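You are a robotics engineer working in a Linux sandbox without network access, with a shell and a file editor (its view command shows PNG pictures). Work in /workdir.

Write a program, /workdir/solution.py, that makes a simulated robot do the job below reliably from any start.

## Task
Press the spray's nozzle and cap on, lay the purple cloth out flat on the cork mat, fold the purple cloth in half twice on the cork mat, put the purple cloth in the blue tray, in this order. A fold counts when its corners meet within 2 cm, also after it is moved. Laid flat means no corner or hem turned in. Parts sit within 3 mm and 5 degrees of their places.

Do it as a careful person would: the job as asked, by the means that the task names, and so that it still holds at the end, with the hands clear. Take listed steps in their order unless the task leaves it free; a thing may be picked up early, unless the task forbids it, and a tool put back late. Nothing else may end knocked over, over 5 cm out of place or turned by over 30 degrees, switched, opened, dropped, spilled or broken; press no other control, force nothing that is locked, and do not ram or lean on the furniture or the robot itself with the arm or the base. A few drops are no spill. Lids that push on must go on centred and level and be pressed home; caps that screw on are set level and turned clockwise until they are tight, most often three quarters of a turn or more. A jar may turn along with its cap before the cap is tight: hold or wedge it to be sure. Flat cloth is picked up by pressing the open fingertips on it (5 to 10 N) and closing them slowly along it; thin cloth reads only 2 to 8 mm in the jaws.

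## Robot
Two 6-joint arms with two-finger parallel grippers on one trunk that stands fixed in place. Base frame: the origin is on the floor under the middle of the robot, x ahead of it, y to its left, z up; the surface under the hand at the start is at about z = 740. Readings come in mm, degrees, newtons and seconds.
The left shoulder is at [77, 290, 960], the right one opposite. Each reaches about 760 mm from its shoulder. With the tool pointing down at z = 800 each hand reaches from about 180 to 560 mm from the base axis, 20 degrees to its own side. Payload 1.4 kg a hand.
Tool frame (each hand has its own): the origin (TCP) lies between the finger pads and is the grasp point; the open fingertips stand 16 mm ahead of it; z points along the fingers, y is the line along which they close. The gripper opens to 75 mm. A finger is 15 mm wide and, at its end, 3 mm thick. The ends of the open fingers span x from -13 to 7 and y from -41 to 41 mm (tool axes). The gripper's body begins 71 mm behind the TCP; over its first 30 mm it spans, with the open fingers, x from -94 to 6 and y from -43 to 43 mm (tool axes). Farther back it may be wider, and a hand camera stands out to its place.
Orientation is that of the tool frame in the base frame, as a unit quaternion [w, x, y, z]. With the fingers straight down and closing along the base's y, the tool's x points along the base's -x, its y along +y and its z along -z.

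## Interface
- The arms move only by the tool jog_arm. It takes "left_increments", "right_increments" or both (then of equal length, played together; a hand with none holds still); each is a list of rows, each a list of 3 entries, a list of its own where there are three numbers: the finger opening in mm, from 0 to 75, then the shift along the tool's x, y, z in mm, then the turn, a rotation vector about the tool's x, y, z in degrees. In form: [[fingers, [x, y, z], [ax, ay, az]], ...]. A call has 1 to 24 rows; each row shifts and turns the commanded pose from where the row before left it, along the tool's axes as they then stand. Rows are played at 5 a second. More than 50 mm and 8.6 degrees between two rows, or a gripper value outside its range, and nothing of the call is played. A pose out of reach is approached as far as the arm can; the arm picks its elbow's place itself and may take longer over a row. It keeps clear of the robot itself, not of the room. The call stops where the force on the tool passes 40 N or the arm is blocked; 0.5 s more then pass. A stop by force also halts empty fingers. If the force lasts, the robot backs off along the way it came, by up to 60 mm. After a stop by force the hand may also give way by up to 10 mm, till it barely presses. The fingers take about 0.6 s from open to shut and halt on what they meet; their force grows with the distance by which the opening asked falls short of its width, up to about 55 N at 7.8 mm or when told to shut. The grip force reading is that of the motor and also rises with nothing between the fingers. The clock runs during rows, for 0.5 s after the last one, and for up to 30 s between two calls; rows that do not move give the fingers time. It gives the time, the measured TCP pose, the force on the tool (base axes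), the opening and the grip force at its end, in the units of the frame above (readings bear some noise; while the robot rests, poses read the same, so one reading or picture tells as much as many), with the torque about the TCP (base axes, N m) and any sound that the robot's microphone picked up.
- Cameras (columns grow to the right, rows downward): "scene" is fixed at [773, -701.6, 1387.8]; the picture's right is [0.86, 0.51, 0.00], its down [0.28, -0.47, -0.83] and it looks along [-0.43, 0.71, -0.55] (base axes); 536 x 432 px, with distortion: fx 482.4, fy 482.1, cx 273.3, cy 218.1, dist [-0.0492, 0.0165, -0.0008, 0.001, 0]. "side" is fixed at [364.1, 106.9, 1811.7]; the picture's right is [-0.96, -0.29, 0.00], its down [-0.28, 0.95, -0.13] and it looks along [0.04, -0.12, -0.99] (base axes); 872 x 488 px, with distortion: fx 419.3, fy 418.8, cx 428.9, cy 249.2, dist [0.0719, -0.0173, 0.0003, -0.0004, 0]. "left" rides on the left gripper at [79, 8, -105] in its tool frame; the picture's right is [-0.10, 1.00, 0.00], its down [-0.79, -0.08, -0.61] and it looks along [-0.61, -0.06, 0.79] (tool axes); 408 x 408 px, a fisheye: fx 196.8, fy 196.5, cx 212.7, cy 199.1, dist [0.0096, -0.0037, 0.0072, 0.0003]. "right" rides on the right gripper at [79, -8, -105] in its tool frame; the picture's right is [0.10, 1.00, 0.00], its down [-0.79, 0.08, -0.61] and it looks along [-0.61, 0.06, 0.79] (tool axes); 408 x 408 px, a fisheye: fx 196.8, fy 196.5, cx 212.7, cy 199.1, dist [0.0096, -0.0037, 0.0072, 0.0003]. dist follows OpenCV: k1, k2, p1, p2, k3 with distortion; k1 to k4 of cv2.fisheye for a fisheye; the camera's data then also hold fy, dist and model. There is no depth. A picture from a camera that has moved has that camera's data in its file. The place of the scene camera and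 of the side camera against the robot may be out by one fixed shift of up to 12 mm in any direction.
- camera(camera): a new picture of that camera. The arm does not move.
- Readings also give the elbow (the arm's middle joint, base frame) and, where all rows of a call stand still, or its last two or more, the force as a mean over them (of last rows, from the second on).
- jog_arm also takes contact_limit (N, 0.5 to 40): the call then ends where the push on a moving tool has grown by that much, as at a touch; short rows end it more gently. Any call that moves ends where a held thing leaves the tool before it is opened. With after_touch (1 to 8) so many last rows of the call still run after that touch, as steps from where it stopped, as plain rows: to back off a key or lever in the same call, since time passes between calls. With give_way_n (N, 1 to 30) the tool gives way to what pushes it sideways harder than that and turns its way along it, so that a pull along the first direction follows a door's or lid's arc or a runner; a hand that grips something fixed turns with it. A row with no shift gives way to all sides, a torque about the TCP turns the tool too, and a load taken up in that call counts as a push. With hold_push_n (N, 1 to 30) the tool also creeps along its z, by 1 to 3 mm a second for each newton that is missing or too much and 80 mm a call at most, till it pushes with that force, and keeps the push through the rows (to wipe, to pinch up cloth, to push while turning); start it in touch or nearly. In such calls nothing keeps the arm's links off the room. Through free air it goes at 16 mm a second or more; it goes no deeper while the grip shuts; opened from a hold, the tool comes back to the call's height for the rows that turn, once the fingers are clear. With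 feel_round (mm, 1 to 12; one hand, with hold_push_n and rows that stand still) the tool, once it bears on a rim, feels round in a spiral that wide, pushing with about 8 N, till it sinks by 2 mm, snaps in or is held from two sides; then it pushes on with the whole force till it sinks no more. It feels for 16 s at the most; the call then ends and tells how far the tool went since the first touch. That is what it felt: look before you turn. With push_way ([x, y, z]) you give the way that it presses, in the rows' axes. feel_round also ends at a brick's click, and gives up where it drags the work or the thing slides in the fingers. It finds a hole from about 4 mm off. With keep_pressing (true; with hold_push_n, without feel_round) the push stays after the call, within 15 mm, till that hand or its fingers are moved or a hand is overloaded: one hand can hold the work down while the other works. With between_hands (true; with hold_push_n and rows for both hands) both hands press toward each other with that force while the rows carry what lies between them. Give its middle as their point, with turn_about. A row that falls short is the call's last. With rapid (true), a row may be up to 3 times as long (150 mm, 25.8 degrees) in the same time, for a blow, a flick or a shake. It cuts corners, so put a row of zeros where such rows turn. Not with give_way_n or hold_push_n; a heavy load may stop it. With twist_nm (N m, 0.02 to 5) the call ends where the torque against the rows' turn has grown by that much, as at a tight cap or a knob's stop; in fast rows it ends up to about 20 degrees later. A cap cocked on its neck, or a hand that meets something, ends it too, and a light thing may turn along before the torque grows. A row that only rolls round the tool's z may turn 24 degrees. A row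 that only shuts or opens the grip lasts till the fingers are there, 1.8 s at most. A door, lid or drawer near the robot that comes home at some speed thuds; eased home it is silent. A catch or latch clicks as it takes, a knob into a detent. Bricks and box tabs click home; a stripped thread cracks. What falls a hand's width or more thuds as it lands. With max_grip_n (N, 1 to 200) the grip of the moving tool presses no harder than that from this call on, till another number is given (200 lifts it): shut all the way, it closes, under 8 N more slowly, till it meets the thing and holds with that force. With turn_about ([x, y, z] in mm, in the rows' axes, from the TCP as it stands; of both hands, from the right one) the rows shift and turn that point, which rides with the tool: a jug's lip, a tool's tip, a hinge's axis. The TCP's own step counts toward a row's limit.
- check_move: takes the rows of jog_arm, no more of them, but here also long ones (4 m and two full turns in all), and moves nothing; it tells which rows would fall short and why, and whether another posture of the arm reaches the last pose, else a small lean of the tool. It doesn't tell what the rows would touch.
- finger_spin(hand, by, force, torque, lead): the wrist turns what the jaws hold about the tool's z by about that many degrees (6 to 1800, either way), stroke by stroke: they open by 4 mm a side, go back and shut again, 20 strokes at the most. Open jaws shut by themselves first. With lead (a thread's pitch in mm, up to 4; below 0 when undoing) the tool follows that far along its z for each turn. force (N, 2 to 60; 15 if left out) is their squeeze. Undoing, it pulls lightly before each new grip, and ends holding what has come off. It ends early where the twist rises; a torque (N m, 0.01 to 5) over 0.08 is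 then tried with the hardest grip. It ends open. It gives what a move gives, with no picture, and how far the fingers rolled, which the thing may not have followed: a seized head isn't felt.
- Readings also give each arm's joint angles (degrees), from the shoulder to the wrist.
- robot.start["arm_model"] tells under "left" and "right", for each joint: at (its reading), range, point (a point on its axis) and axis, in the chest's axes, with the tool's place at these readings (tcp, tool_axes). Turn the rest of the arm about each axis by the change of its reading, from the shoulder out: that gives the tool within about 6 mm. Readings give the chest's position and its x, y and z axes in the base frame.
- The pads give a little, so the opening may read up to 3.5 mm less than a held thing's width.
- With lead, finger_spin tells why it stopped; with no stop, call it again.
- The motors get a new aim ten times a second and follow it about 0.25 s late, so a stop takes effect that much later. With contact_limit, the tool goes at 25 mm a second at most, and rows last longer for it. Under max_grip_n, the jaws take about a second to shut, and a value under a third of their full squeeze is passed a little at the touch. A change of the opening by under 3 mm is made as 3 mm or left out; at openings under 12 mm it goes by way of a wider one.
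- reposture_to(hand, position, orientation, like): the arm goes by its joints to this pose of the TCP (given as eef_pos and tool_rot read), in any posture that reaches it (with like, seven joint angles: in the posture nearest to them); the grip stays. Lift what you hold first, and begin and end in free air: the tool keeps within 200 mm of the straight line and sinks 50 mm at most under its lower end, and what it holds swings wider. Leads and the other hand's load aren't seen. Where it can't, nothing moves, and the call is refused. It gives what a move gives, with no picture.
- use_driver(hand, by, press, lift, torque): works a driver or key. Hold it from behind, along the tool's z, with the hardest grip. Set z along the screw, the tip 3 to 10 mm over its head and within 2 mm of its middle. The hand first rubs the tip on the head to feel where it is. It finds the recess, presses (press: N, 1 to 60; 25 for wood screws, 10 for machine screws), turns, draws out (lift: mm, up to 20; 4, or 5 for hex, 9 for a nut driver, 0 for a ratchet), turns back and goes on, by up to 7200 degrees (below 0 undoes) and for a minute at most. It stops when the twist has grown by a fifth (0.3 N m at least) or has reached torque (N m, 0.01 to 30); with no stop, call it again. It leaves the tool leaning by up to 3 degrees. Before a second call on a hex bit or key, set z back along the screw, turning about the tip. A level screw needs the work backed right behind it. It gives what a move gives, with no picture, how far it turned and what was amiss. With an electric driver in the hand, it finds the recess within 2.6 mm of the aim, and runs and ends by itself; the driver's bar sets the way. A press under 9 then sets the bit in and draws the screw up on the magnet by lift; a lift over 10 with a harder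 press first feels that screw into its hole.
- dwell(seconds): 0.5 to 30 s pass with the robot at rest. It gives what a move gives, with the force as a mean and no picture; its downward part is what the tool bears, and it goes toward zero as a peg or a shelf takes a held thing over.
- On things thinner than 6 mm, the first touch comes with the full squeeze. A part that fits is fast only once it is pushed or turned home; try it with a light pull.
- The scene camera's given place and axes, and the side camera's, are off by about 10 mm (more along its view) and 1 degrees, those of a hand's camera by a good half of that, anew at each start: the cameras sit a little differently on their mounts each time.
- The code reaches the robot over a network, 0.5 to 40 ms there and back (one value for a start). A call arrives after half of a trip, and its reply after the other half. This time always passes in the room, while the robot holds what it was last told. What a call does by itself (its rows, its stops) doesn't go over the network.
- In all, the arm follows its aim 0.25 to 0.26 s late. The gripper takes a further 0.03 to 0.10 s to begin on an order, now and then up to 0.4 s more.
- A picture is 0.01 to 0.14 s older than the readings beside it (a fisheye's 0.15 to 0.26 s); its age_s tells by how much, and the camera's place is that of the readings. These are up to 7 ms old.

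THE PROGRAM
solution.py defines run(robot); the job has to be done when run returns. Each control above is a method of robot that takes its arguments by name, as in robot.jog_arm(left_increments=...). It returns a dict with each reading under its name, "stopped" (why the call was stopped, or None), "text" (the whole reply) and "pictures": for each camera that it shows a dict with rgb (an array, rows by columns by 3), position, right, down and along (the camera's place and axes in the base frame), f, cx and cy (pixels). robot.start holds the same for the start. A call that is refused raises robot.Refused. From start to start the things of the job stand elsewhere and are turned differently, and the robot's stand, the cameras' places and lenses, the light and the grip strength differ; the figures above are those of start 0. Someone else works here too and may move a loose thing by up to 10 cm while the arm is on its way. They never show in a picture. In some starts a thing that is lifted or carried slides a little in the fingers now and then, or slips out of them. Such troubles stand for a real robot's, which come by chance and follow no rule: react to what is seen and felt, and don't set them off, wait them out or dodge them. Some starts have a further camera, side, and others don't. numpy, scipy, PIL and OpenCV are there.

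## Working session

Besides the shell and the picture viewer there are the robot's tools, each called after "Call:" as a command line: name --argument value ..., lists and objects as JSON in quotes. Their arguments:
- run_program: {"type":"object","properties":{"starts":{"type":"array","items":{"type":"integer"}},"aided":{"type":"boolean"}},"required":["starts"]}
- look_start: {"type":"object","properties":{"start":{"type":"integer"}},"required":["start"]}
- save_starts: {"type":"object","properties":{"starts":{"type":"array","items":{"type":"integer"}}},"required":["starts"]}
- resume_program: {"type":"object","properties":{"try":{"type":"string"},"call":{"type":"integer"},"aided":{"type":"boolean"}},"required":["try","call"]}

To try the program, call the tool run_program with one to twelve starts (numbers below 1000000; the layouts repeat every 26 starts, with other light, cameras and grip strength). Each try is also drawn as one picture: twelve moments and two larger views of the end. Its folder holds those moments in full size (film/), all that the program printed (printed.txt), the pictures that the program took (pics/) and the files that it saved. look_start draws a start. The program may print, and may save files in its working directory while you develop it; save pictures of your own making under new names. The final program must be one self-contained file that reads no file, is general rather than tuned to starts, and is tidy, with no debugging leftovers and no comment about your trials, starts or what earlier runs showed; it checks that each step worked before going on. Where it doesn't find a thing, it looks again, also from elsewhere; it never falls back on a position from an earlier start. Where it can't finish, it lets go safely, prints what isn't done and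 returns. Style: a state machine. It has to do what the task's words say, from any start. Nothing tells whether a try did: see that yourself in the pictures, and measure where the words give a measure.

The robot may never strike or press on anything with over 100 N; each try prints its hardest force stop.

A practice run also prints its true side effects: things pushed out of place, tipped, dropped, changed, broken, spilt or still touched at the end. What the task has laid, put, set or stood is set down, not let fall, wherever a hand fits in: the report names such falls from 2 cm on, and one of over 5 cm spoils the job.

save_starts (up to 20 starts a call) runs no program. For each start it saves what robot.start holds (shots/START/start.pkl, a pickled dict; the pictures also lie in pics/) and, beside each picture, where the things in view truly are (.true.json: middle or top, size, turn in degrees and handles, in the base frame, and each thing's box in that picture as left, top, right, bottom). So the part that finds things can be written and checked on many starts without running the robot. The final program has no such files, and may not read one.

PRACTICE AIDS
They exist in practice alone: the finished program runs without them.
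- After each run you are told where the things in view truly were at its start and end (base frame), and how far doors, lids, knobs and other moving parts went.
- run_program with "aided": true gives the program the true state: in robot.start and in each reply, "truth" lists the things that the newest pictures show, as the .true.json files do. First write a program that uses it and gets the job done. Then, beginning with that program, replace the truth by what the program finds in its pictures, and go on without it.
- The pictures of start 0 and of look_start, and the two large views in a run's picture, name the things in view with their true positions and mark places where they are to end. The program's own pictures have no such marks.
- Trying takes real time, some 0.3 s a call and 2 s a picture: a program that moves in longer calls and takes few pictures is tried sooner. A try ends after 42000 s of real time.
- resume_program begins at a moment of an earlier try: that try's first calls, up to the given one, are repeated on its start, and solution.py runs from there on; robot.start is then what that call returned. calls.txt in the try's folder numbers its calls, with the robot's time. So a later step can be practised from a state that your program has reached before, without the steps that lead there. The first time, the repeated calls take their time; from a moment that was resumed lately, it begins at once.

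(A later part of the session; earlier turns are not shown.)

```bash
cd /workdir && cat src/cloth.py src/clothsee.py
```

```text
# ---------------------------------------------------------------- handling the cloth

SHUT = 1.2


def outline_in(views, plan, z=MAT_Z + 2.0):
    """The outline of the largest patch of cloth that views show, or None."""
    round_brush = cv2.getStructuringElement(cv2.MORPH_ELLIPSE, (9, 9))
    patches = blobs(cv2.morphologyEx(cloth_map(views, plan, z).astype(np.uint8), cv2.MORPH_CLOSE, round_brush), 4000)
    return Outline(patches[0], plan, views) if patches else None


def survey(rig, aside=0.0):
    """The cloth's outline, seen from above by both hands' cameras, which follow it if it lies off the mat's middle."""
    centre = rig.mat.centre
    plan = TopMap(centre - [260.0, 400.0, 0.0], centre + [340.0, 520.0, 0.0])
    for otherwise in (150.0, -70.0, 0.0):
        poses = {arm: (vec(min(centre[0] - 90.0, 410.0), centre[1] + arm.kin.sign * 150.0 + aside, 1010.0),
                       tool_axes(aside / 6.0 - arm.kin.sign * 25.0, 22.0)) for arm in rig.arms}
        glide(rig, poses, {arm: [OPEN] for arm in rig.arms})
        found = outline_in([arm.look() for arm in rig.arms], plan)
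        better = otherwise if found is None else np.clip(found.centre[1] - centre[1], -70.0, 150.0)
        if found is not None and abs(better - aside) < 120.0:
            return found
        aside = better
    raise Failed("the cloth is not to be seen")


def pinch_postures(spots, weight, tilt=10.0):
    """Postures for the hands at spots, and their cost.

    A spot is a point for the fingertips, a direction that the jaws are to be near, and any further points to be reached."""
    costs = {arm: weight * np.abs(wrap(2.0 * (YAWS + 90.0 - heading(jaws)))) / 2.0 + 0.15 * np.abs(wrap(YAWS - outward(arm, tip)))
             + 0.7 * np.abs(TILTS - tilt) + np.maximum(TILTS - 30.0, 0.0) + sum(strain(arm, *tip_pose(point, POSTURES)) for point in further)
             for arm, (tip, jaws, *further) in spots.items()}
    return best_postures({arm: spot[0] for arm, spot in spots.items()}, dict.fromkeys(spots, POSTURES), costs, (0.0, 70.0))


def hover(rig, seen, tips, postures):
    """Bring the hands over spots of the cloth and check that it still lies as it was seen. Returns the hands' views."""
    goals = {arm: tip_pose(tips[arm] + UP * 115.0, postures[arm]) if arm in tips else home(arm)
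             for arm in rig.arms if arm not in holding(rig)}
    glide(rig, goals)
    rig.play({arm: path(arm.aimed, tip_pose(tips[arm] + UP * 70.0, postures[arm])) for arm in tips})
    views = {}
    for arm, tip in tips.items():
        if norm(tip_of(arm.pose) - tip - UP * 70.0) > 25.0:
            raise Failed(f"the {arm.side} hand did not get over the cloth")
        view = views[arm] = arm.look()
        view.origin, view.axes = arm.model.camera(arm.q)
        near = (norm(seen.plan.xy - tip[:2]) < 70.0) & (ndimage.distance_transform_edt(seen.mask) > 8.0)
        missing = np.mean(seen.plan.of(view, bare(view.image), MAT_Z + 2.0)[near] > 0.5)
        log('   hover', arm.side, yt(postures[arm]), round(float(missing), 2))
        if missing > 0.15:
            raise Failed("the cloth is not where it was seen")
    return views


def press(arm, poses, push, grips=None, **options):
    """Play poses while the fingertips are pressed down."""
    return arm.play(poses, grips, hold_push_n=push, push_way=(arm.axes.T @ -UP).tolist(), max_grip_n=200.0, **options)


def stroke(rig, shifts, openings, push):
    """Hand by hand, press the fingertips down and move the fingers from one opening to another while the hand shifts."""
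    wait, rows = 9, 7
    for arm, shift in shifts.items():
        poses = [None] * wait + [(arm.aimed[0] + shift * k / rows, arm.aimed[1]) for k in range(1, rows + 1)] + [None]
        press(arm, poses, push, [openings[0]] * wait + list(np.linspace(*openings, rows + 1)[1:]))


def lower(rig, tips, postures, opening, height=12.0, rounds=1):
    """Bring the open fingertips to a height over spots, placed so that they land on them under a push."""
    goals = {arm: tip_pose(tips[arm] - 7.0 * at_height(postures[arm][:, 2], 0.0) + UP * height, postures[arm]) for arm in tips}
    rig.play({arm: path(arm.aimed, goals[arm], 15.0) + [None] for arm in tips}, dict.fromkeys(tips, [opening]))
    for _ in range(rounds):
        settle(rig, goals)


def pinch(rig, tips, postures, opening, shifts=None):
    """Pinch the cloth up at spots. A hand that gets nothing tries once more, pressing harder."""
    lower(rig, tips, postures, opening)
    stroke(rig, shifts or dict.fromkeys(tips, np.zeros(3)), (opening, SHUT), 7.0)
    log('   pinch', [(arm.side[0], (tip_of(arm.pose) - tips[arm]).round(1).tolist(), arm.width, arm.force[2]) for arm in tips])
    for arm in set(tips) - set(holding(rig)):
        rise(rig, [arm], UP * 12.0)
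        lower(rig, {arm: at_height(tip_of(arm.pose), MAT_Z)}, postures, opening)
        stroke(rig, {arm: np.zeros(3)}, (opening, SHUT), 10.0)
        log('   repinch', arm.side, arm.width)
    check_grip(rig, list(tips), opening)


def check_grip(rig, arms, opening):
    if set(holding(rig)) != set(arms):
        release(rig, arms, opening)
        raise Failed("the fingers did not get the cloth")


def settle(rig, goals):
    """Work off what the soft joints have left of a move."""
    fixes = {arm: (arm.aimed[0] + 0.85 * (point - arm.point), from_rotvec(0.7 * to_rotvec(axes @ arm.axes.T)) @ arm.aimed[1])
             for arm, (point, axes) in goals.items()}
    rig.play({arm: [fix, None] for arm, fix in fixes.items()})


def rise(rig, arms, by=UP * 70.0):
    rig.play({arm: path(arm.pose, (arm.point + by, arm.axes), 12.0) for arm in arms})


def release(rig, arms, opening=40.0):
    rig.play(dict.fromkeys(arms, [None] * 4), dict.fromkeys(arms, np.linspace(SHUT, opening, 5)[1:]))
    rise(rig, arms)


def holding(rig):
    return [arm for arm in rig.arms if arm.grip == SHUT and 0.9 < arm.width < 14.0]


def waypoints(stages, step=60.0):
    """Points at most a step apart on the straight ways between stages, without the first."""
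    points = []
    for a, b in zip(stages, stages[1:]):
        count = int(np.ceil(max(np.abs(b - a).max(), 1.0) / step))
        points += [a + (b - a) * k / count for k in range(1, count + 1)]
    return points


def carry(rig, ways, wishes, step=22.0):
    """Lead the cloth along ways, and check that it stays in the hands."""
    poses, cost = plan_carry({arm: arm.aimed for arm in ways}, ways, wishes, step)
    if cost > 1000.0:
        raise Failed("the hands cannot follow the way that the cloth has to go")
    stopped = rig.play(poses)
    if stopped or set(holding(rig)) != set(ways):
        raise Failed(f"the cloth was not carried all the way ({stopped or 'it left the fingers'})")


def work_place(rig):
    """Where the flat cloth's middle is to lie: all on the mat, as handy as may be, and with room between it and the bottle."""
    x, y, _ = rig.posts["bottle"][0]
    beside = min(abs(x - strip_edge(rig) + 14.0), abs(x - rig.mat.centre[0] + 110.0))
    least = y + 128.0 + np.sqrt(max(145.0 ** 2 - beside ** 2, 95.0 ** 2))
    return rig.mat.centre + np.clip(vec(450.0, max(least, 2.0), MAT_Z) - rig.mat.centre, [-16.0, 0.0, 0.0], [16.0, 25.0, 0.0])


def strip_edge(rig):
    """How far ahead the once folded cloth's loose edges are to lie."""
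    return max(rig.mat.centre[0] - 30.0, 430.0)


def drape(rig, arm):
    """Let the cloth hang from one hand and draw it across the mat, so that its lowest corner trails."""
    tip, side = tip_of(arm.aimed), arm.kin.sign
    middle = vec(min(rig.mat.centre[0], 470.0), *rig.mat.centre[1:])
    way = waypoints([tip, at_height(tip, max(tip[2], MAT_Z + 120.0)), middle + vec(0.0, side * 290.0, 340.0),
                     middle + vec(0.0, side * -50.0, 40.0), middle + vec(0.0, side * -130.0, 16.0)])
    carry(rig, {arm: way}, {arm: [tool_axes(side * -45.0, 15.0)] * len(way)}, 26.0)
    release(rig, [arm])


def fetch(rig, seen, corners, depth=24.0):
    """Take the first of some corners that a hand reaches well, and drape the cloth from it."""
    options = []
    for rank, corner in enumerate(corners):
        tip = corner.point + unit(corner.inward + unit(seen.centre - corner.point)) * depth
        for arm in rig.arms:
            postures, cost = pinch_postures({arm: (tip, np.cross(UP, corner.inward))}, 0.3)
            options.append((cost + 40.0 * rank + 60.0 * (arm is rig.right), arm, tip, postures))
    cost, arm, tip, postures = min(options, key=lambda option: option[0])
    if cost > 1000.0:
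        raise Failed("the cloth is out of reach")
    hover(rig, seen, {arm: tip}, postures)
    pinch(rig, {arm: tip}, postures, 52.0)
    drape(rig, arm)


class Span:
    """Both hands holding the cloth. A stage is the middle between them, their line's turn from the y axis and their distance."""

    def __init__(self, rig):
        self.rig = rig
        self.first = self.stage()
        self.axes = {arm: rot(2, -self.first[3]) @ arm.axes for arm in rig.arms}

    def stage(self):
        left, right = (tip_of(arm.aimed) for arm in self.rig.arms)
        return np.r_[(left + right) / 2.0, wrap(heading(left - right) - 90.0), norm((left - right)[:2])]

    def go(self, stages, step=22.0, lean=0.0):
        """Go through stages, leaning the hands about their line by the end."""
        scale = vec(1.0, 1.0, 1.0, 3.0, 1.0)
        way = [stage / scale for stage in waypoints([stage * scale for stage in [self.stage()] + stages])]
        leans = np.linspace(0.0, lean, len(way) + 1)[1:]
        ways = {arm: [w[:3] + arm.kin.sign * w[4] / 2.0 * along(90.0 + w[3]) for w in way] for arm in self.axes}
        wishes = {arm: [rot(2, w[3]) @ rot(1, -more) @ axes for w, more in zip(way, leans)] for arm, axes in self.axes.items()}
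        carry(self.rig, ways, wishes, step)

    def tension(self):
        left, right = self.rig.arms
        return float((right.force - left.force) @ unit(left.point - right.point)) / 2.0

    def stretch(self, most):
        """Draw the hands apart till the cloth is taut. Returns their distance."""
        stage, slack = self.stage(), None
        for _ in range(20):
            if stage[4] > most:
                break
            step = 4.0 if slack is not None and self.tension() > slack + 1.0 else 8.0
            out = along(90.0 + stage[3]) * step / 2.0
            self.rig.play({arm: [(arm.aimed[0] + arm.kin.sign * out, arm.aimed[1]), None, None] for arm in self.axes}, exact=True)
            stage = self.stage()
            slack = min(self.tension(), 1.5) if slack is None else slack
            if self.tension() > slack + 2.5:
                break
        log('   tension', round(self.tension(), 1), round(norm(tip_of(self.rig.left.pose) - tip_of(self.rig.right.pose))), round(stage[4]))
        return stage[4] + PAR['ease']


def hem_cost(seen, first, second):
    """How little the outline from one corner to another looks like a whole hem with clean corners."""
    chord = second.point - first.point
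    stretch = seen.stretch(first.index, first.index + (second.index - first.index) % len(seen.points))
    bend = np.abs(np.cross(stretch - first.point, unit(chord))[:, 2]).max()
    length = 0.5 * max(SIDE - 6.0 - norm(chord), 0.0) + 1.5 * max(norm(chord) - SIDE - 6.0, 0.0)
    return length + 0.6 * bend + sum(0.3 * max(90.0 - c.angle, 0.0) + 0.6 * max(c.angle - 92.0, 0.0) for c in (first, second))


def grip_spot(corner, depth):
    return corner.point + corner.inward * depth, np.cross(UP, corner.inward)


def edge_holds(rig, ends, turn, toward):
    """Holds at two corners: on the edge between them if the cloth is to be laid toward the robot, else on the edges beside it."""
    holds = {}
    for arm, corner in zip(rig.arms, ends):
        side, other = sorted(corner.sides, key=lambda side: side @ along(turn + 90.0) * arm.kin.sign, reverse=not toward)
        hold = holds[arm] = Hold(corner.point, unit(other - (other @ side) * side), side, PAR['depth0'])
        hold.inset, hold.turn = hold.inset + hold.depth * np.tan(np.radians(np.clip(90.0 - corner.angle, 0.0, 35.0))), turn
    return holds


def choose_grips(rig, seen, corners, last, depth, by_edges):
    """The two corners to spread the cloth from, other than those held last: spots, postures and, if edges can be raked, holds."""
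    pairs = [(hem_cost(seen, a, b) + PAR['again'] * all(any(norm((c.point - p)[:2]) < 65.0 for p in last) for c in (a, b)), a, b)
             for a in corners for b in corners if norm(a.point - b.point) > 150.0]
    options = []
    for unlike, *pair in sorted(pairs, key=lambda pair: pair[0])[:5]:
        for ends in (pair, pair[::-1]):
            turn = wrap(heading(ends[0].point - ends[1].point) - 90.0)
            if abs(turn) > 115.0:
                continue
            toward = (seen.centre - ends[0].point) @ along(turn) > 0.0
            spots = {arm: grip_spot(corner, depth) for arm, corner in zip(rig.arms, ends)}
            ways = [({arm: spot[0] for arm, spot in spots.items()}, *pinch_postures(spots, 0.3), None)]
            if by_edges:
                holds = edge_holds(rig, ends, turn, toward)
                ways.append((*rake_postures(holds), holds))
            for tips, postures, cost, holds in ways:
                if cost < 1000.0:
                    pinched = (12.0 + 25.0 * (seen.area > 0.8)) * by_edges + 6.0 * toward
                    options.append((unlike + 0.06 * cost + 0.1 * abs(turn) + pinched * (holds is None), unlike, tips, postures, holds))
    return min(options, key=lambda option: option[0])[1:] if options else None


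def spread(rig, seen):
    """Hang the cloth taut between both hands and lay it on the mat, the held edge leading.

    Returns the way along x that it was laid, and whether the jaws could be levelled at the end."""
    def stage(x, z):
        return vec(x, place[1], MAT_Z + z, 0.0, width)

    span, place = Span(rig), work_place(rig)
    first = span.first
    way = -np.sign((seen.centre - first[:3]) @ along(first[3]))
    end = place[0] + way * 112.0
    start = np.clip(end - way * 390.0, 240.0, 710.0)
    width = first[4]
    span.go([first + vec(0.0, 0.0, 110.0, 0.0, 0.0), stage(np.clip(first[0], 380.0, 500.0), 320.0)], 30.0)
    width = span.stretch(330.0)
    span.go([stage(start, 315.0)], 30.0)
    spy('hang')
    level = max(abs(end - start) - 275.0, 71.0)
    span.go([stage(start + way * 70.0, 240.0), stage(start + way * level, 240.0)] + [stage(end - way * back, z) for back, z in PAR['prof']])
    tips = {arm: tip_of(arm.aimed) for arm in rig.arms}
    costs = {arm: angle_between(POSTURES, span.axes[arm]) + angle_between(POSTURES, arm.axes)
             + strain(arm, *tip_pose(tip, halfway(POSTURES, arm.axes)), spare=-5.0) for arm, tip in tips.items()}
    postures, cost = best_postures(tips, dict.fromkeys(tips, POSTURES), costs)
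    log('   laid', way, first[3], first[4], width, [(yt(span.axes[a]), ytl(a.axes), yt(postures[a])) for a in tips], round(cost))
    if cost < 1000.0:
        rig.play({arm: path(arm.aimed, tip_pose(tip, postures[arm])) for arm, tip in tips.items()})
    spy('laid')
    return way, cost < 1000.0


def spread_by_edges(rig, seen, holds):
    """Spread the cloth from two raked corners. Returns where they end."""
    take(rig, seen, holds)
    signs = {arm: -np.sign(arm.axes[:, 1] @ hold.way) for arm, hold in holds.items()}
    spread(rig, seen)
    ends = [tip_of(arm.pose) for arm in holds]
    let_fall(rig, {arm: unit(at_height(arm.axes[:, 1], 0.0)) * sign for arm, sign in signs.items()}, *PAR['fall0'])
    return ends


def spread_by_pinches(rig, seen, tips, postures, opening):
    """Spread the cloth from two pinched corners, and smooth the pinches out. Returns where they end."""
    def gathered(axes, line):
        return 0.5 * opening * abs(axes[:, 1] @ line) * line

    hover(rig, seen, tips, postures)
    line = unit(tips[rig.left] - tips[rig.right])
    pinch(rig, tips, postures, opening, {arm: -arm.kin.sign * gathered(postures[arm], line) - UP for arm in tips})
    way, level = spread(rig, seen)
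    if not level:
        release(rig, rig.arms)
        return []
    stroke(rig, {arm: arm.kin.sign * gathered(arm.axes, along(90.0)) + way * gathered(arm.axes, along(0.0)) for arm in tips}, (SHUT, opening), 4.0)
    ends = [tip_of(arm.pose) for arm in tips]
    rise(rig, rig.arms)
    return ends


# ---------------------------------------------------------------- seeing the cloth

SIDE = 297.0


def purple(image):
    """How purple each pixel is, from 0 to 1."""
    red, green, blue = np.moveaxis(image / (image.sum(-1, keepdims=True) + 0.08), -1, 0)
    return np.clip(np.minimum((red + blue) / 2.0 - green, 3.0 * (np.minimum(red, blue) - green)) / 0.075, 0.0, 1.0)


def bare(image):
    """How surely each pixel shows the bench, the mat or the tray, from 0 to 1."""
    return (1.0 - purple(image)) * ((image.max(-1) > 0.55) | (image[..., 0] > 1.5 * image[..., 2] + 0.05))


class TopMap:
    """A plan of the bench at 1 mm a cell; rows run along x and columns along y."""

    def __init__(self, low, high):
        self.low = np.asarray(low, float)[:2]
        x, y = np.meshgrid(np.arange(low[0], high[0]), np.arange(low[1], high[1]), indexing="ij")
        self.xy = np.stack([x, y], -1)

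    def of(self, view, image, z):
        return view.sample(image, np.dstack([self.xy, np.full(self.xy.shape[:2], z)]))


def cloth_map(views, plan, z=MAT_Z + 2.0):
    """Cells that some view shows purple and none shows as bare bench, mat or tray."""
    cloth, ground = (np.max([plan.of(view, kind(view.image), z) for view in views], axis=0) for kind in (purple, bare))
    return (cloth > 0.5) & (ground < 0.5)


class Outline:
    """The cloth's outline on the bench, as points 1 mm apart, with its convex corners."""

    def __init__(self, mask, plan, views):
        self.mask, self.plan, self.views = mask, plan, views
        contour = max(cv2.findContours(mask.astype(np.uint8), cv2.RETR_EXTERNAL, cv2.CHAIN_APPROX_NONE)[0], key=len)
        points = ndimage.gaussian_filter1d(contour[:, 0, ::-1] + plan.low, 1.5, axis=0, mode="wrap")
        points = np.vstack([points, points[:1]])
        length = np.concatenate([[0.0], np.cumsum(norm(np.diff(points, axis=0)))])
        steps = np.arange(0.0, length[-1], 1.0)
        self.points = np.column_stack([np.interp(steps, length, column) for column in points.T] + [0 * steps + MAT_Z])
        self.area = cv2.contourArea(contour) / SIDE ** 2
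        self.centre = at_height(plan.xy[mask].mean(0), MAT_Z)
        if self.turning(20).sum() < 0:
            self.points = self.points[::-1]
        turning = self.turning(22)
        peaks = (turning == ndimage.maximum_filter1d(turning, 41, mode="wrap")) & (turning > 28.0)
        self.corners = [Corner(self, index) for index in np.flatnonzero(peaks)]

    def turning(self, reach):
        ahead = np.roll(self.points, -reach, 0) - self.points
        return wrap(heading(ahead) - heading(np.roll(ahead, reach, 0)))

    def stretch(self, first, last):
        return self.points[np.arange(first, last) % len(self.points)]


class Corner:
    """A convex corner of the outline: its point, its inner angle and the direction into the cloth."""

    def __init__(self, outline, index):
        self.index = index
        self.point = outline.points[index]
        back, ahead = outline.stretch(index - 40, index - 8)[::-1], outline.stretch(index + 8, index + 40)
        self.sides = [unit(side[16:].mean(0) - side[:16].mean(0)) for side in (back, ahead)]
        self.angle = np.degrees(np.arccos(np.clip(self.sides[0] @ self.sides[1], -1.0, 1.0)))
        self.inward = unit(unit(back.mean(0) - self.point) + unit(ahead.mean(0) - self.point))


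class Quad:
    """Four straight lines fitted to an outline. The corners run anticlockwise."""

    def __init__(self, outline):
        points = outline.points
        box = np.pad(cv2.boxPoints(cv2.minAreaRect(points[:, :2].astype(np.float32))), [(0, 0), (0, 1)], constant_values=MAT_Z)
        corners = box[np.argsort(heading(box - box.mean(0)))].astype(float)
        for _ in range(4):
            ways = np.roll(corners, -1, 0) - corners
            share = ((points[:, None] - corners) * ways).sum(-1) / norm(ways) ** 2
            off = np.cross(points[:, None] - corners, unit(ways))[..., 2]
            lines = []
            for k in range(4):
                near = (np.abs(off).argmin(1) == k) & (np.abs(share[:, k] - 0.5) < 0.42)
                slope, shift = np.polyfit(share[near, k], off[near, k], 1) if near.sum() > 20 else (0.0, 0.0)
                out = np.cross(unit(ways[k]), UP)
                lines.append((corners[k] + shift * out, ways[k] + slope * out))
            corners = np.array([p + u * np.cross(q - p, v)[2] / np.cross(u, v)[2] for (p, u), (q, v) in zip(lines[-1:] + lines, lines)])
        self.corners, self.centre = corners, corners.mean(0)
        self.ways = np.roll(corners, -1, 0) - corners
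        self.sides = norm(self.ways)
        self.gaps = norm(points[:, None] - corners).min(0)
        self.wobble = np.abs(off).min(1).max()


def reach_of(view, point, way, aside):
    """How far the cloth reaches from a point near its middle along a way, on lines moved aside by up to a vector."""
    steps = np.arange(85.0, 200.0, 0.5)
    points = point + steps[:, None] * way + np.linspace(0.0, 1.0, 7)[:, None, None] * aside
    red, _, blue = np.moveaxis(view.image, -1, 0)
    cork = view.sample((red - blue) / (red + blue + 0.05), points) > 0.12
    bench = view.sample(bare(view.image), points) > 0.85
    return float(np.median(steps[(cork | bench).argmax(1)]))


class Tray:
    """The blue tray: a square with a low rim."""

    HALF, FLOOR, RIM = 108.0, 744.0, 770.0

    def __init__(self, centre, yaw):
        self.centre, self.axes = at_height(centre, self.FLOOR), rot(2, yaw)

    @classmethod
    def find(cls, views, mat):
        """The tray, if the views together show all of it."""
        plan = TopMap(mat.centre - [250.0, 100.0, 0.0], mat.centre + [480.0, 620.0, 0.0])
        mask = np.zeros(plan.xy.shape[:2], bool)
        for view in views:
            red, green, blue = np.moveaxis(view.image / (view.image.sum(-1, keepdims=True) + 0.1), -1, 0)
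            shown = ((green - red > 0.05) & (blue - green > 0.06)).astype(np.float32)
            mask |= (plan.of(view, shown, cls.FLOOR) > 0.5) & (plan.of(view, shown, cls.RIM) > 0.5)
        patches = blobs(mask, 5000)
        if not patches:
            return None
        centre, sides, yaw = cv2.minAreaRect(plan.xy[patches[0]].astype(np.float32))
        log('   tray', np.array(centre) - mat.centre[:2], np.array(sides), yaw)
        return cls(centre, (yaw + 45.0) % 90.0 - 45.0) if np.abs(np.array(sides) - 2.0 * cls.HALF).max() < 22.0 else None

    def local(self, points):
        return ((points - self.centre) @ self.axes)[..., :2]
```

```bash
cd /workdir && cat src/arm.py src/plan.py
```

```text
# ---------------------------------------------------------------- arms

class Failed(Exception):
    """A step did not work; the message says what was seen or felt."""


class GiveUp(Exception):
    """The job cannot be finished; the message says why."""


def path(start, end, step=30.0, turn=7.0):
    """Evenly spaced poses on the straight way from one pose to another, without the first."""
    spin = to_rotvec(start[1].T @ end[1])
    count = int(np.ceil(max(1.0, norm(end[0] - start[0]) / step, norm(spin) / turn)))
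    return [(start[0] + (end[0] - start[0]) * k / count, start[1] @ from_rotvec(spin * k / count))
            for k in range(1, count + 1)]


class Arm:
    """One arm. Its point and axes are the true pose of the tool, as far as the model knows it."""

    LINK_GIVE = vec(0.04, 0.04, 0.05, 0.5, 0.7, 0.7)
    MOTOR_GIVE = vec(0.15, 0.125, 0.125, 1.8, 2.2, 2.5)

    def __init__(self, rig, side, start):
        self.rig, self.side = rig, side
        self.kin = Kinematics(start["arm_model"][side], start["chest position"])
        self.read(start)
        camera = View(start["pictures"][side])
        point, axes = self.aim = self.kin.forward(self.q)
        self.model = TrueArm(self.kin, (axes.T @ (camera.origin - point), axes.T @ camera.axes))
        self.grip = min(self.width, OPEN)
        self.held, self.unloaded = None, []

    def read(self, reply):
        angles = np.delete(np.array(reply[self.side + "_joint angles"], float), 2)
        self.q = self.kin.inverse(np.array(reply[self.side + "_eef_pos"], float), self.kin.forward(angles)[1])
        if np.abs(self.q - angles).max() > 1.0:
            self.q = angles
        self.width = reply[self.side + "_grip_width"]
        self.force = np.array(reply.get(self.side + "_mean force") or reply[self.side + "_ft_force"], float)

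    @property
    def pose(self):
        return self.model.tool(self.q)

    @property
    def point(self):
        return self.pose[0]

    @property
    def axes(self):
        return self.pose[1]

    @property
    def aimed(self):
        """The true pose that the motors are told to hold."""
        return self.model.tool(self.kin.inverse(*self.aim))

    def resync(self, lost, exact=False):
        """Keep the notion of the commanded pose near the measured one: stops and limits change it."""
        point, axes = self.kin.forward(self.q)
        miss, turn = point - self.aim[0], to_rotvec(self.aim[1].T @ axes)
        share = 1.0 if lost else 0.0 if exact else 1.0 if norm(miss) > 20.0 or norm(turn) > 6.0 else 0.15
        self.aim = self.aim[0] + share * miss, self.aim[1] @ from_rotvec(share * turn)

    def margin(self, point, axes):
        return self.kin.margin(self.model.joints(point, axes))

    def rows(self, poses, grips):
        """Rows that take the commanded pose through true poses, and the commanded pose after each."""
        rows, aims = [], [self.aim]
        for pose, grip in zip(poses, grips):
            point, axes = aims[-1]
            goal = aims[-1] if pose is None else self.kin.forward(self.model.joints(*pose))
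            shift, turn = axes.T @ (goal[0] - point), to_rotvec(axes.T @ goal[1])
            shift, turn = shift / max(1.0, norm(shift) / 49.0), turn / max(1.0, norm(turn) / 8.5)
            rows.append([float(np.clip(grip, 0.0, OPEN)), shift.tolist(), turn.tolist()])
            aims.append((point + axes @ shift, axes @ from_rotvec(turn)))
        return rows, aims[1:]

    def play(self, poses, grips=None, **options):
        return self.rig.play({self: poses}, None if grips is None else {self: grips}, **options)

    def move(self, point, axes=None, step=30.0, grip=None, **options):
        start = self.aimed
        poses = path(start, (np.asarray(point, float), start[1] if axes is None else axes), step)
        return self.play(poses, None if grip is None else [grip] * len(poses), **options)

    def shift(self, by, **options):
        return self.move(self.aimed[0] + by, **options)

    def sink(self, goal, axes, most=3.0, step=2.5, onward=False):
        """Go straight down to a point in short steps, or till the push passes most (N), gives way or something snaps.

        Under a push the soft joints would swing the tool aside, so the command leads against that.
        It starts in free air unless it goes onward from a touch. Returns the push, the height and whether it snapped."""
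        self.unloaded = self.unloaded if onward else []
        point, push, peak, snapped = self.point, 3.0 * onward, 0.0, False
        for _ in range(70):
            give = vec(0.0, 0.0, -np.clip(point[2] - goal[2], 0.5, step), 0.0, 0.0, 0.0)
            if push:
                give = self.kin.deflection(self.q, self.LINK_GIVE + self.MOTOR_GIVE)
                give *= -min(3.0, 4.0 / give[2])
            lean = to_rotvec(axes @ self.axes.T) - self.kin.deflection(self.q, self.LINK_GIVE)[3:] * push
            lean *= 0.25 * (norm(lean) > 1.5)
            aside = at_height(goal - point, 0.0) * (0.8 if push else 0.45)
            aimed = self.aimed
            stopped = self.play([(aimed[0] + give[:3] + aside, from_rotvec(give[3:] + lean) @ aimed[1]), None, None], exact=True)
            recent = self.unloaded[-8:] or [self.force[2]]
            push = self.force[2] - np.median(recent)
            if push < np.clip(np.ptp(recent) + 1.5, 3.0, 6.0):
                self.unloaded.append(self.force[2])
                push = 0.0
            point = self.point + self.kin.deflection(self.q, self.LINK_GIVE)[:3] * push
            peak, snapped = max(peak, push), "snap" in str(self.rig.reply.get("heard"))
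            log('      sink', round(push, 1), point - goal, self.force, snapped)
            if snapped or stopped or push > most or peak > max(push + 6.0, 9.0) or point[2] < goal[2] + 0.4:
                break
            if push and norm((point - goal)[:2]) > 7.0:
                break
        return push, point[2], snapped

    def fingers(self, opening, rows=1, **options):
        openings = np.linspace(min(self.width, OPEN), opening, rows + 1)[1:]
        return self.play([None] * rows, openings, **options)

    def glimpse(self):
        """The hand camera's view, placed by the arm's model alone: best for seeing things against the hand."""
        self.play([None] * 2)
        view = View(self.rig.picture(self.side))
        view.origin, view.axes = self.model.camera(self.q)
        return view

    def look(self):
        """The hand camera's view, placed by the mat. A view from a new posture also refines the model."""
        view = self.glimpse()
        if all(np.abs(pose[0] - self.q).max() > 5.0 for pose in self.model.poses):
            self.model.learn(view, self.q, self.width, self.rig.mat)
        view.origin, view.axes = self.model.camera(self.q)
        self.rig.mat.locate(view, (0.25, 1.5))
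        return view


class Rig:
    """The robot: both arms and the fixed cameras."""

    def __init__(self, robot):
        self.robot = robot
        self.left, self.right = self.arms = [Arm(self, side, robot.start) for side in ("left", "right")]
        self.fixed = {name: None for name in ("scene", "side") if name in robot.start["pictures"]}
        self.mat = self.tray = None
        self.posts = {}

    def picture(self, name):
        return self.robot.camera(camera=name)["pictures"][name]

    def look(self, name):
        """A fixed camera's view, placed by the mat the first time that it shows the mat well."""
        view = View(self.picture(name))
        if self.fixed[name] is not None:
            view.origin, view.axes = self.fixed[name]
        elif self.mat.locate(view, (1.0, 15.0)) is not None:
            self.fixed[name] = view.origin, view.axes
        view.placed = self.fixed[name] is not None
        return view

    def play(self, poses, grips=None, exact=False, **options):
        """Play poses (None: stay) and openings for one arm or both. Returns why it stopped, if it did."""
        grips = grips or {}
        count = max(len(p) for p in poses.values())
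        plans = {}
        for arm, way in poses.items():
            openings = list(grips.get(arm, [arm.grip]))
            plans[arm] = arm.rows(list(way) + [None] * (count - len(way)), openings + openings[-1:] * count)
        for first in range(0, count, 24):
            rows = {arm.side + "_increments": plan[0][first:first + 24] for arm, plan in plans.items()}
            self.reply = self.robot.jog_arm(**rows, **options)
            for arm in self.arms:
                arm.read(self.reply)
            for arm, (played, aims) in plans.items():
                last = min(first + 24, count) - 1
                arm.grip, arm.aim = played[last][0], aims[last]
                arm.resync(bool(self.reply["stopped"]) or "hold_push_n" in options, exact)
            if self.reply["stopped"]:
                return self.reply["stopped"]
        return None


# ---------------------------------------------------------------- choosing postures

PAD = vec(2.0, 0.0, 16.0)
HAND_BALLS = np.array([[-14, 20, -25, 14], [-40, 22, -55, 20], [-76, 34, -90, 22], [-20, 34, -90, 22],
                       [-26, 72, -118, 18], [-66, 58, -118, 18]], float)
HAND_BALLS = np.vstack([HAND_BALLS, HAND_BALLS * [1, -1, 1, 1],
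                        [[-44, 0, -150, 48], [-52, 0, -200, 64], [40, 0, -135, 14], [80, 0, -104, 22]]])
BALL_RADII = np.concatenate([HAND_BALLS[:, 3], [40.0, 36.0, 36.0, 36.0, 50.0, 62.0]])
ARM_RADII = BALL_RADII + np.concatenate([np.zeros(len(HAND_BALLS)), [34.0, 22.0, 8.0, 0.0, 0.0, 0.0]])
CHEST_X, CHEST_TOP = 165.0, 960.0
# Room round the mat that is not the job's (low and high corner): wall, parts board, repair stand, leaflet.
KEEP_OUT = np.array([[[-900, 480, 0], [900, 900, 2000]], [[-85, -500, 0], [135, -328, 757]],
                     [[-85, -900, 0], [135, -500, 782]], [[162, -900, 0], [360, -353, 1005]]], float)
YAWS, TILTS = (grid.ravel() for grid in np.meshgrid(np.arange(-180.0, 180.0, 7.5), np.arange(-20.0, 76.0, 5.0)))
POSTURES = tool_axes(YAWS, TILTS)
EASINGS = np.array([from_rotvec([x, y, 0.0]) @ rot(2, z) for x in range(-70, 71, 10) for y in range(-70, 71, 10)
                    for z in (-90, -65, -45, -30, -15, 0, 15, 30, 45, 65, 90) if np.hypot(x, y) < 75.0])


def angle_between(a, b):
    return np.degrees(np.arccos(np.clip(((a * b).sum((-1, -2)) - 1.0) / 2.0, -1.0, 1.0)))


def halfway(a, b):
    """The postures midway between others."""
    left, _, right = np.linalg.svd(a + b)
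    return left @ right


def lowest_tip(axes):
    """How far the fingertips reach below the TCP."""
    return -axes[..., 2, 2] * 16.0 + np.maximum(-axes[..., 2, 0] * 7.0, axes[..., 2, 0] * 13.0)


def tip_pose(tip, axes, pad=PAD):
    """The pose that puts a spot of the pads over a point and the fingertips' lowest corner at its height."""
    point = tip - axes @ pad
    point[..., 2] = tip[..., 2] + lowest_tip(axes)
    return point, axes


def tip_of(pose):
    return at_height(pose[0] + pose[1] @ PAD, pose[0][2] - lowest_tip(pose[1]))


def balls(arm, point, axes):
    """Centres of balls that cover the hand and the forearm."""
    _, elbow, wrist, hand = arm.kin.chain(arm.kin.inverse(point, axes))[:4]
    links = [elbow + (wrist - elbow) * share for share in (0.0, 0.25, 0.5, 0.75, 1.0)] + [(wrist + hand) / 2]
    return np.concatenate([point[..., None, :] + HAND_BALLS[:, :3] @ np.swapaxes(axes, -1, -2), np.stack(links, -2)], -2)


def gap(first, second):
    """The least distance between two sets of balls."""
    squares = (first ** 2).sum(-1)[..., None] + (second ** 2).sum(-1)[..., None, :] - 2.0 * first @ np.swapaxes(second, -1, -2)
    return (np.sqrt(np.abs(squares)) - ARM_RADII[:, None] - ARM_RADII).min((-1, -2))


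def headroom(centres, rig, posts=None):
    """The least distance of balls from the bench, the chest, the room kept out of, the tray's rim and upright posts."""
    x, y, z = np.moveaxis(centres, -1, 0)
    chest = np.hypot(np.maximum(x - CHEST_X, 0.0), np.maximum(z - CHEST_TOP, 0.0))
    room = np.minimum(z - TABLE_Z, chest)
    local = np.concatenate([rig.mat.local(centres), z[..., None]], -1)
    for low, high in KEEP_OUT:
        room = np.minimum(room, norm(np.maximum(np.maximum(low - local, local - high), 0.0)))
    if rig.tray is not None:
        beside = np.abs(np.abs(rig.tray.local(centres)).max(-1) - Tray.HALF)
        room = np.minimum(room, np.hypot(np.maximum(beside - 3.0, 0.0), np.maximum(z - Tray.RIM, 0.0)))
    for place, radius, top in (rig.posts if posts is None else posts).values():
        beside = np.maximum(norm(centres[..., :2] - place[:2]) - radius, 0.0)
        room = np.minimum(room, np.hypot(beside, np.maximum(z - top, 0.0)))
    return (room - BALL_RADII).min(-1)


def strain(arm, point, axes, lifts=(0.0,), spare=3.0, posts=None):
    """A cost for what poses lack of reach and room, also when lifted; 1000 or more if they cannot be taken."""
    cost = 0.0
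    for lift in lifts:
        margin = arm.margin(point + UP * lift, axes)
        room = headroom(balls(arm, point + UP * lift, axes), arm.rig, posts)
        cost = cost + 1000.0 * (margin < spare) + 4.0 * np.maximum(8.0 - margin, 0.0)
        cost = cost + 1000.0 * (room < 2.0) + 2.0 * np.maximum(12.0 - room, 0.0)
    return cost


def best_postures(tips, options, costs, lifts=(0.0,)):
    """The cheapest of each arm's options for its fingertips' spot that keep the arms apart, and the cost of them all."""
    arms = list(tips)
    costs = [costs[arm] + strain(arm, *tip_pose(tips[arm], options[arm]), lifts) for arm in arms]
    order = [np.argsort(cost)[:150] for cost in costs]
    if len(arms) == 1:
        return {arms[0]: options[arms[0]][order[0][0]]}, costs[0].min()
    first, second = (balls(arm, *tip_pose(tips[arm], options[arm][best])) for arm, best in zip(arms, order))
    apart = gap(first[:, None], second[None])
    total = costs[0][order[0]][:, None] + costs[1][order[1]] + 1000.0 * (apart < 30.0) + 4.0 * np.maximum(60.0 - apart, 0.0)
    picks = np.unravel_index(total.argmin(), total.shape)
    return {arm: options[arm][best[pick]] for arm, best, pick in zip(arms, order, picks)}, total.min()


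def home(arm):
    """A pose at the arm's own side, clear of the work."""
    return vec(300.0, 290.0 * arm.kin.sign, 1030.0), tool_axes(0.0, 5.0)


def joint_ways(ends, step=35.0):
    """Poses for each arm between two sets of joint angles, in equal numbers of rows, kept from dipping to the bench."""
    for count in range(1, 200):
        ways = {arm: arm.model.tool(a + (b - a) * np.linspace(0, 1, count + 1)[:, None]) for arm, (a, b) in ends.items()}
        if all(norm(np.diff(points, axis=0)).max() < step and angle_between(axes[1:], axes[:-1]).max() < 7.5
               for points, axes in ways.values()):
            break
    for points, _ in ways.values():
        points[:, 2] = np.maximum(points[:, 2], min(points[0, 2], points[-1, 2], MAT_Z + 110.0))
    return ways


def glide(rig, goals, grips=None):
    """Move hands through free air by their joints, by the shortest route that keeps them clear."""
    now = {arm: arm.kin.inverse(*arm.aim) for arm in rig.arms}
    end = {arm: arm.model.joints(*goals[arm]) if arm in goals else now[arm] for arm in rig.arms}
    rest = {arm: arm.model.joints(*home(arm)) for arm in rig.arms}
    stops = {arm: [(now[arm], now[arm]), (end[arm], end[arm]), (now[arm], end[arm])]
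             + [(rest[arm], rest[arm]), (rest[arm], end[arm]), (now[arm], rest[arm])] * (arm in goals) for arm in rig.arms}
    routes = [[now, end]] + [[now, *({rig.left: a, rig.right: b} for a, b in zip(left, right)), end]
                             for left in stops[rig.left] for right in stops[rig.right]]
    best = None
    for route in sorted(routes, key=lambda r: sum(max(np.abs(a[arm] - b[arm]).max() for arm in a) for a, b in zip(r, r[1:]))):
        legs = [joint_ways({arm: (a[arm], b[arm]) for arm in a}) for a, b in zip(route, route[1:])
                if any(a[arm] is not b[arm] for arm in a)]
        if not legs:
            return None
        ways = {arm: [np.concatenate([leg[arm][k][1:] for leg in legs]) for k in (0, 1)] for arm in rig.arms}
        covers = [balls(arm, *ways[arm]) for arm in rig.arms]
        room = np.min([gap(*covers) - 35.0] + [headroom(cover, rig) for arm, cover in zip(rig.arms, covers) if arm in goals], 0)
        lack = min(15.0, room[0], room[-1]) - 1.0 - room.min()
        if best is None or lack < best[0]:
            best = lack, ways
        if lack <= 0.0:
            break
    if best[0] > 15.0:
        raise Failed("there is no clear way for the arms")
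    return rig.play({arm: list(zip(*best[1][arm])) for arm in goals}, grips)


def plan_carry(starts, ways, wishes, step=22.0):
    """Poses that lead fingertips along ways together, each hand as near as it can be to the axes wished for, and their cost."""
    last, poses, worst = starts, {arm: [] for arm in ways}, 0.0
    for k in range(len(next(iter(ways.values())))):
        tips = {arm: way[k] for arm, way in ways.items()}
        options = {arm: EASINGS @ wishes[arm][k] for arm in ways}
        costs = {arm: angle_between(EASINGS, np.eye(3)) + angle_between(options[arm], last[arm][1]) ** 2 / 60.0 for arm in ways}
        postures, cost = best_postures(tips, options, costs)
        goals, worst = {arm: tip_pose(tips[arm], postures[arm]) for arm in ways}, max(worst, cost)
        count = max(len(path(last[arm], goals[arm], step)) for arm in ways)
        for arm in ways:
            start, spin = tip_of(last[arm]), to_rotvec(last[arm][1].T @ postures[arm])
            poses[arm] += [tip_pose(start + (tips[arm] - start) * share, last[arm][1] @ from_rotvec(spin * share))
                           for share in np.arange(1, count + 1) / count]
        last = goals
    return poses, worst
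```

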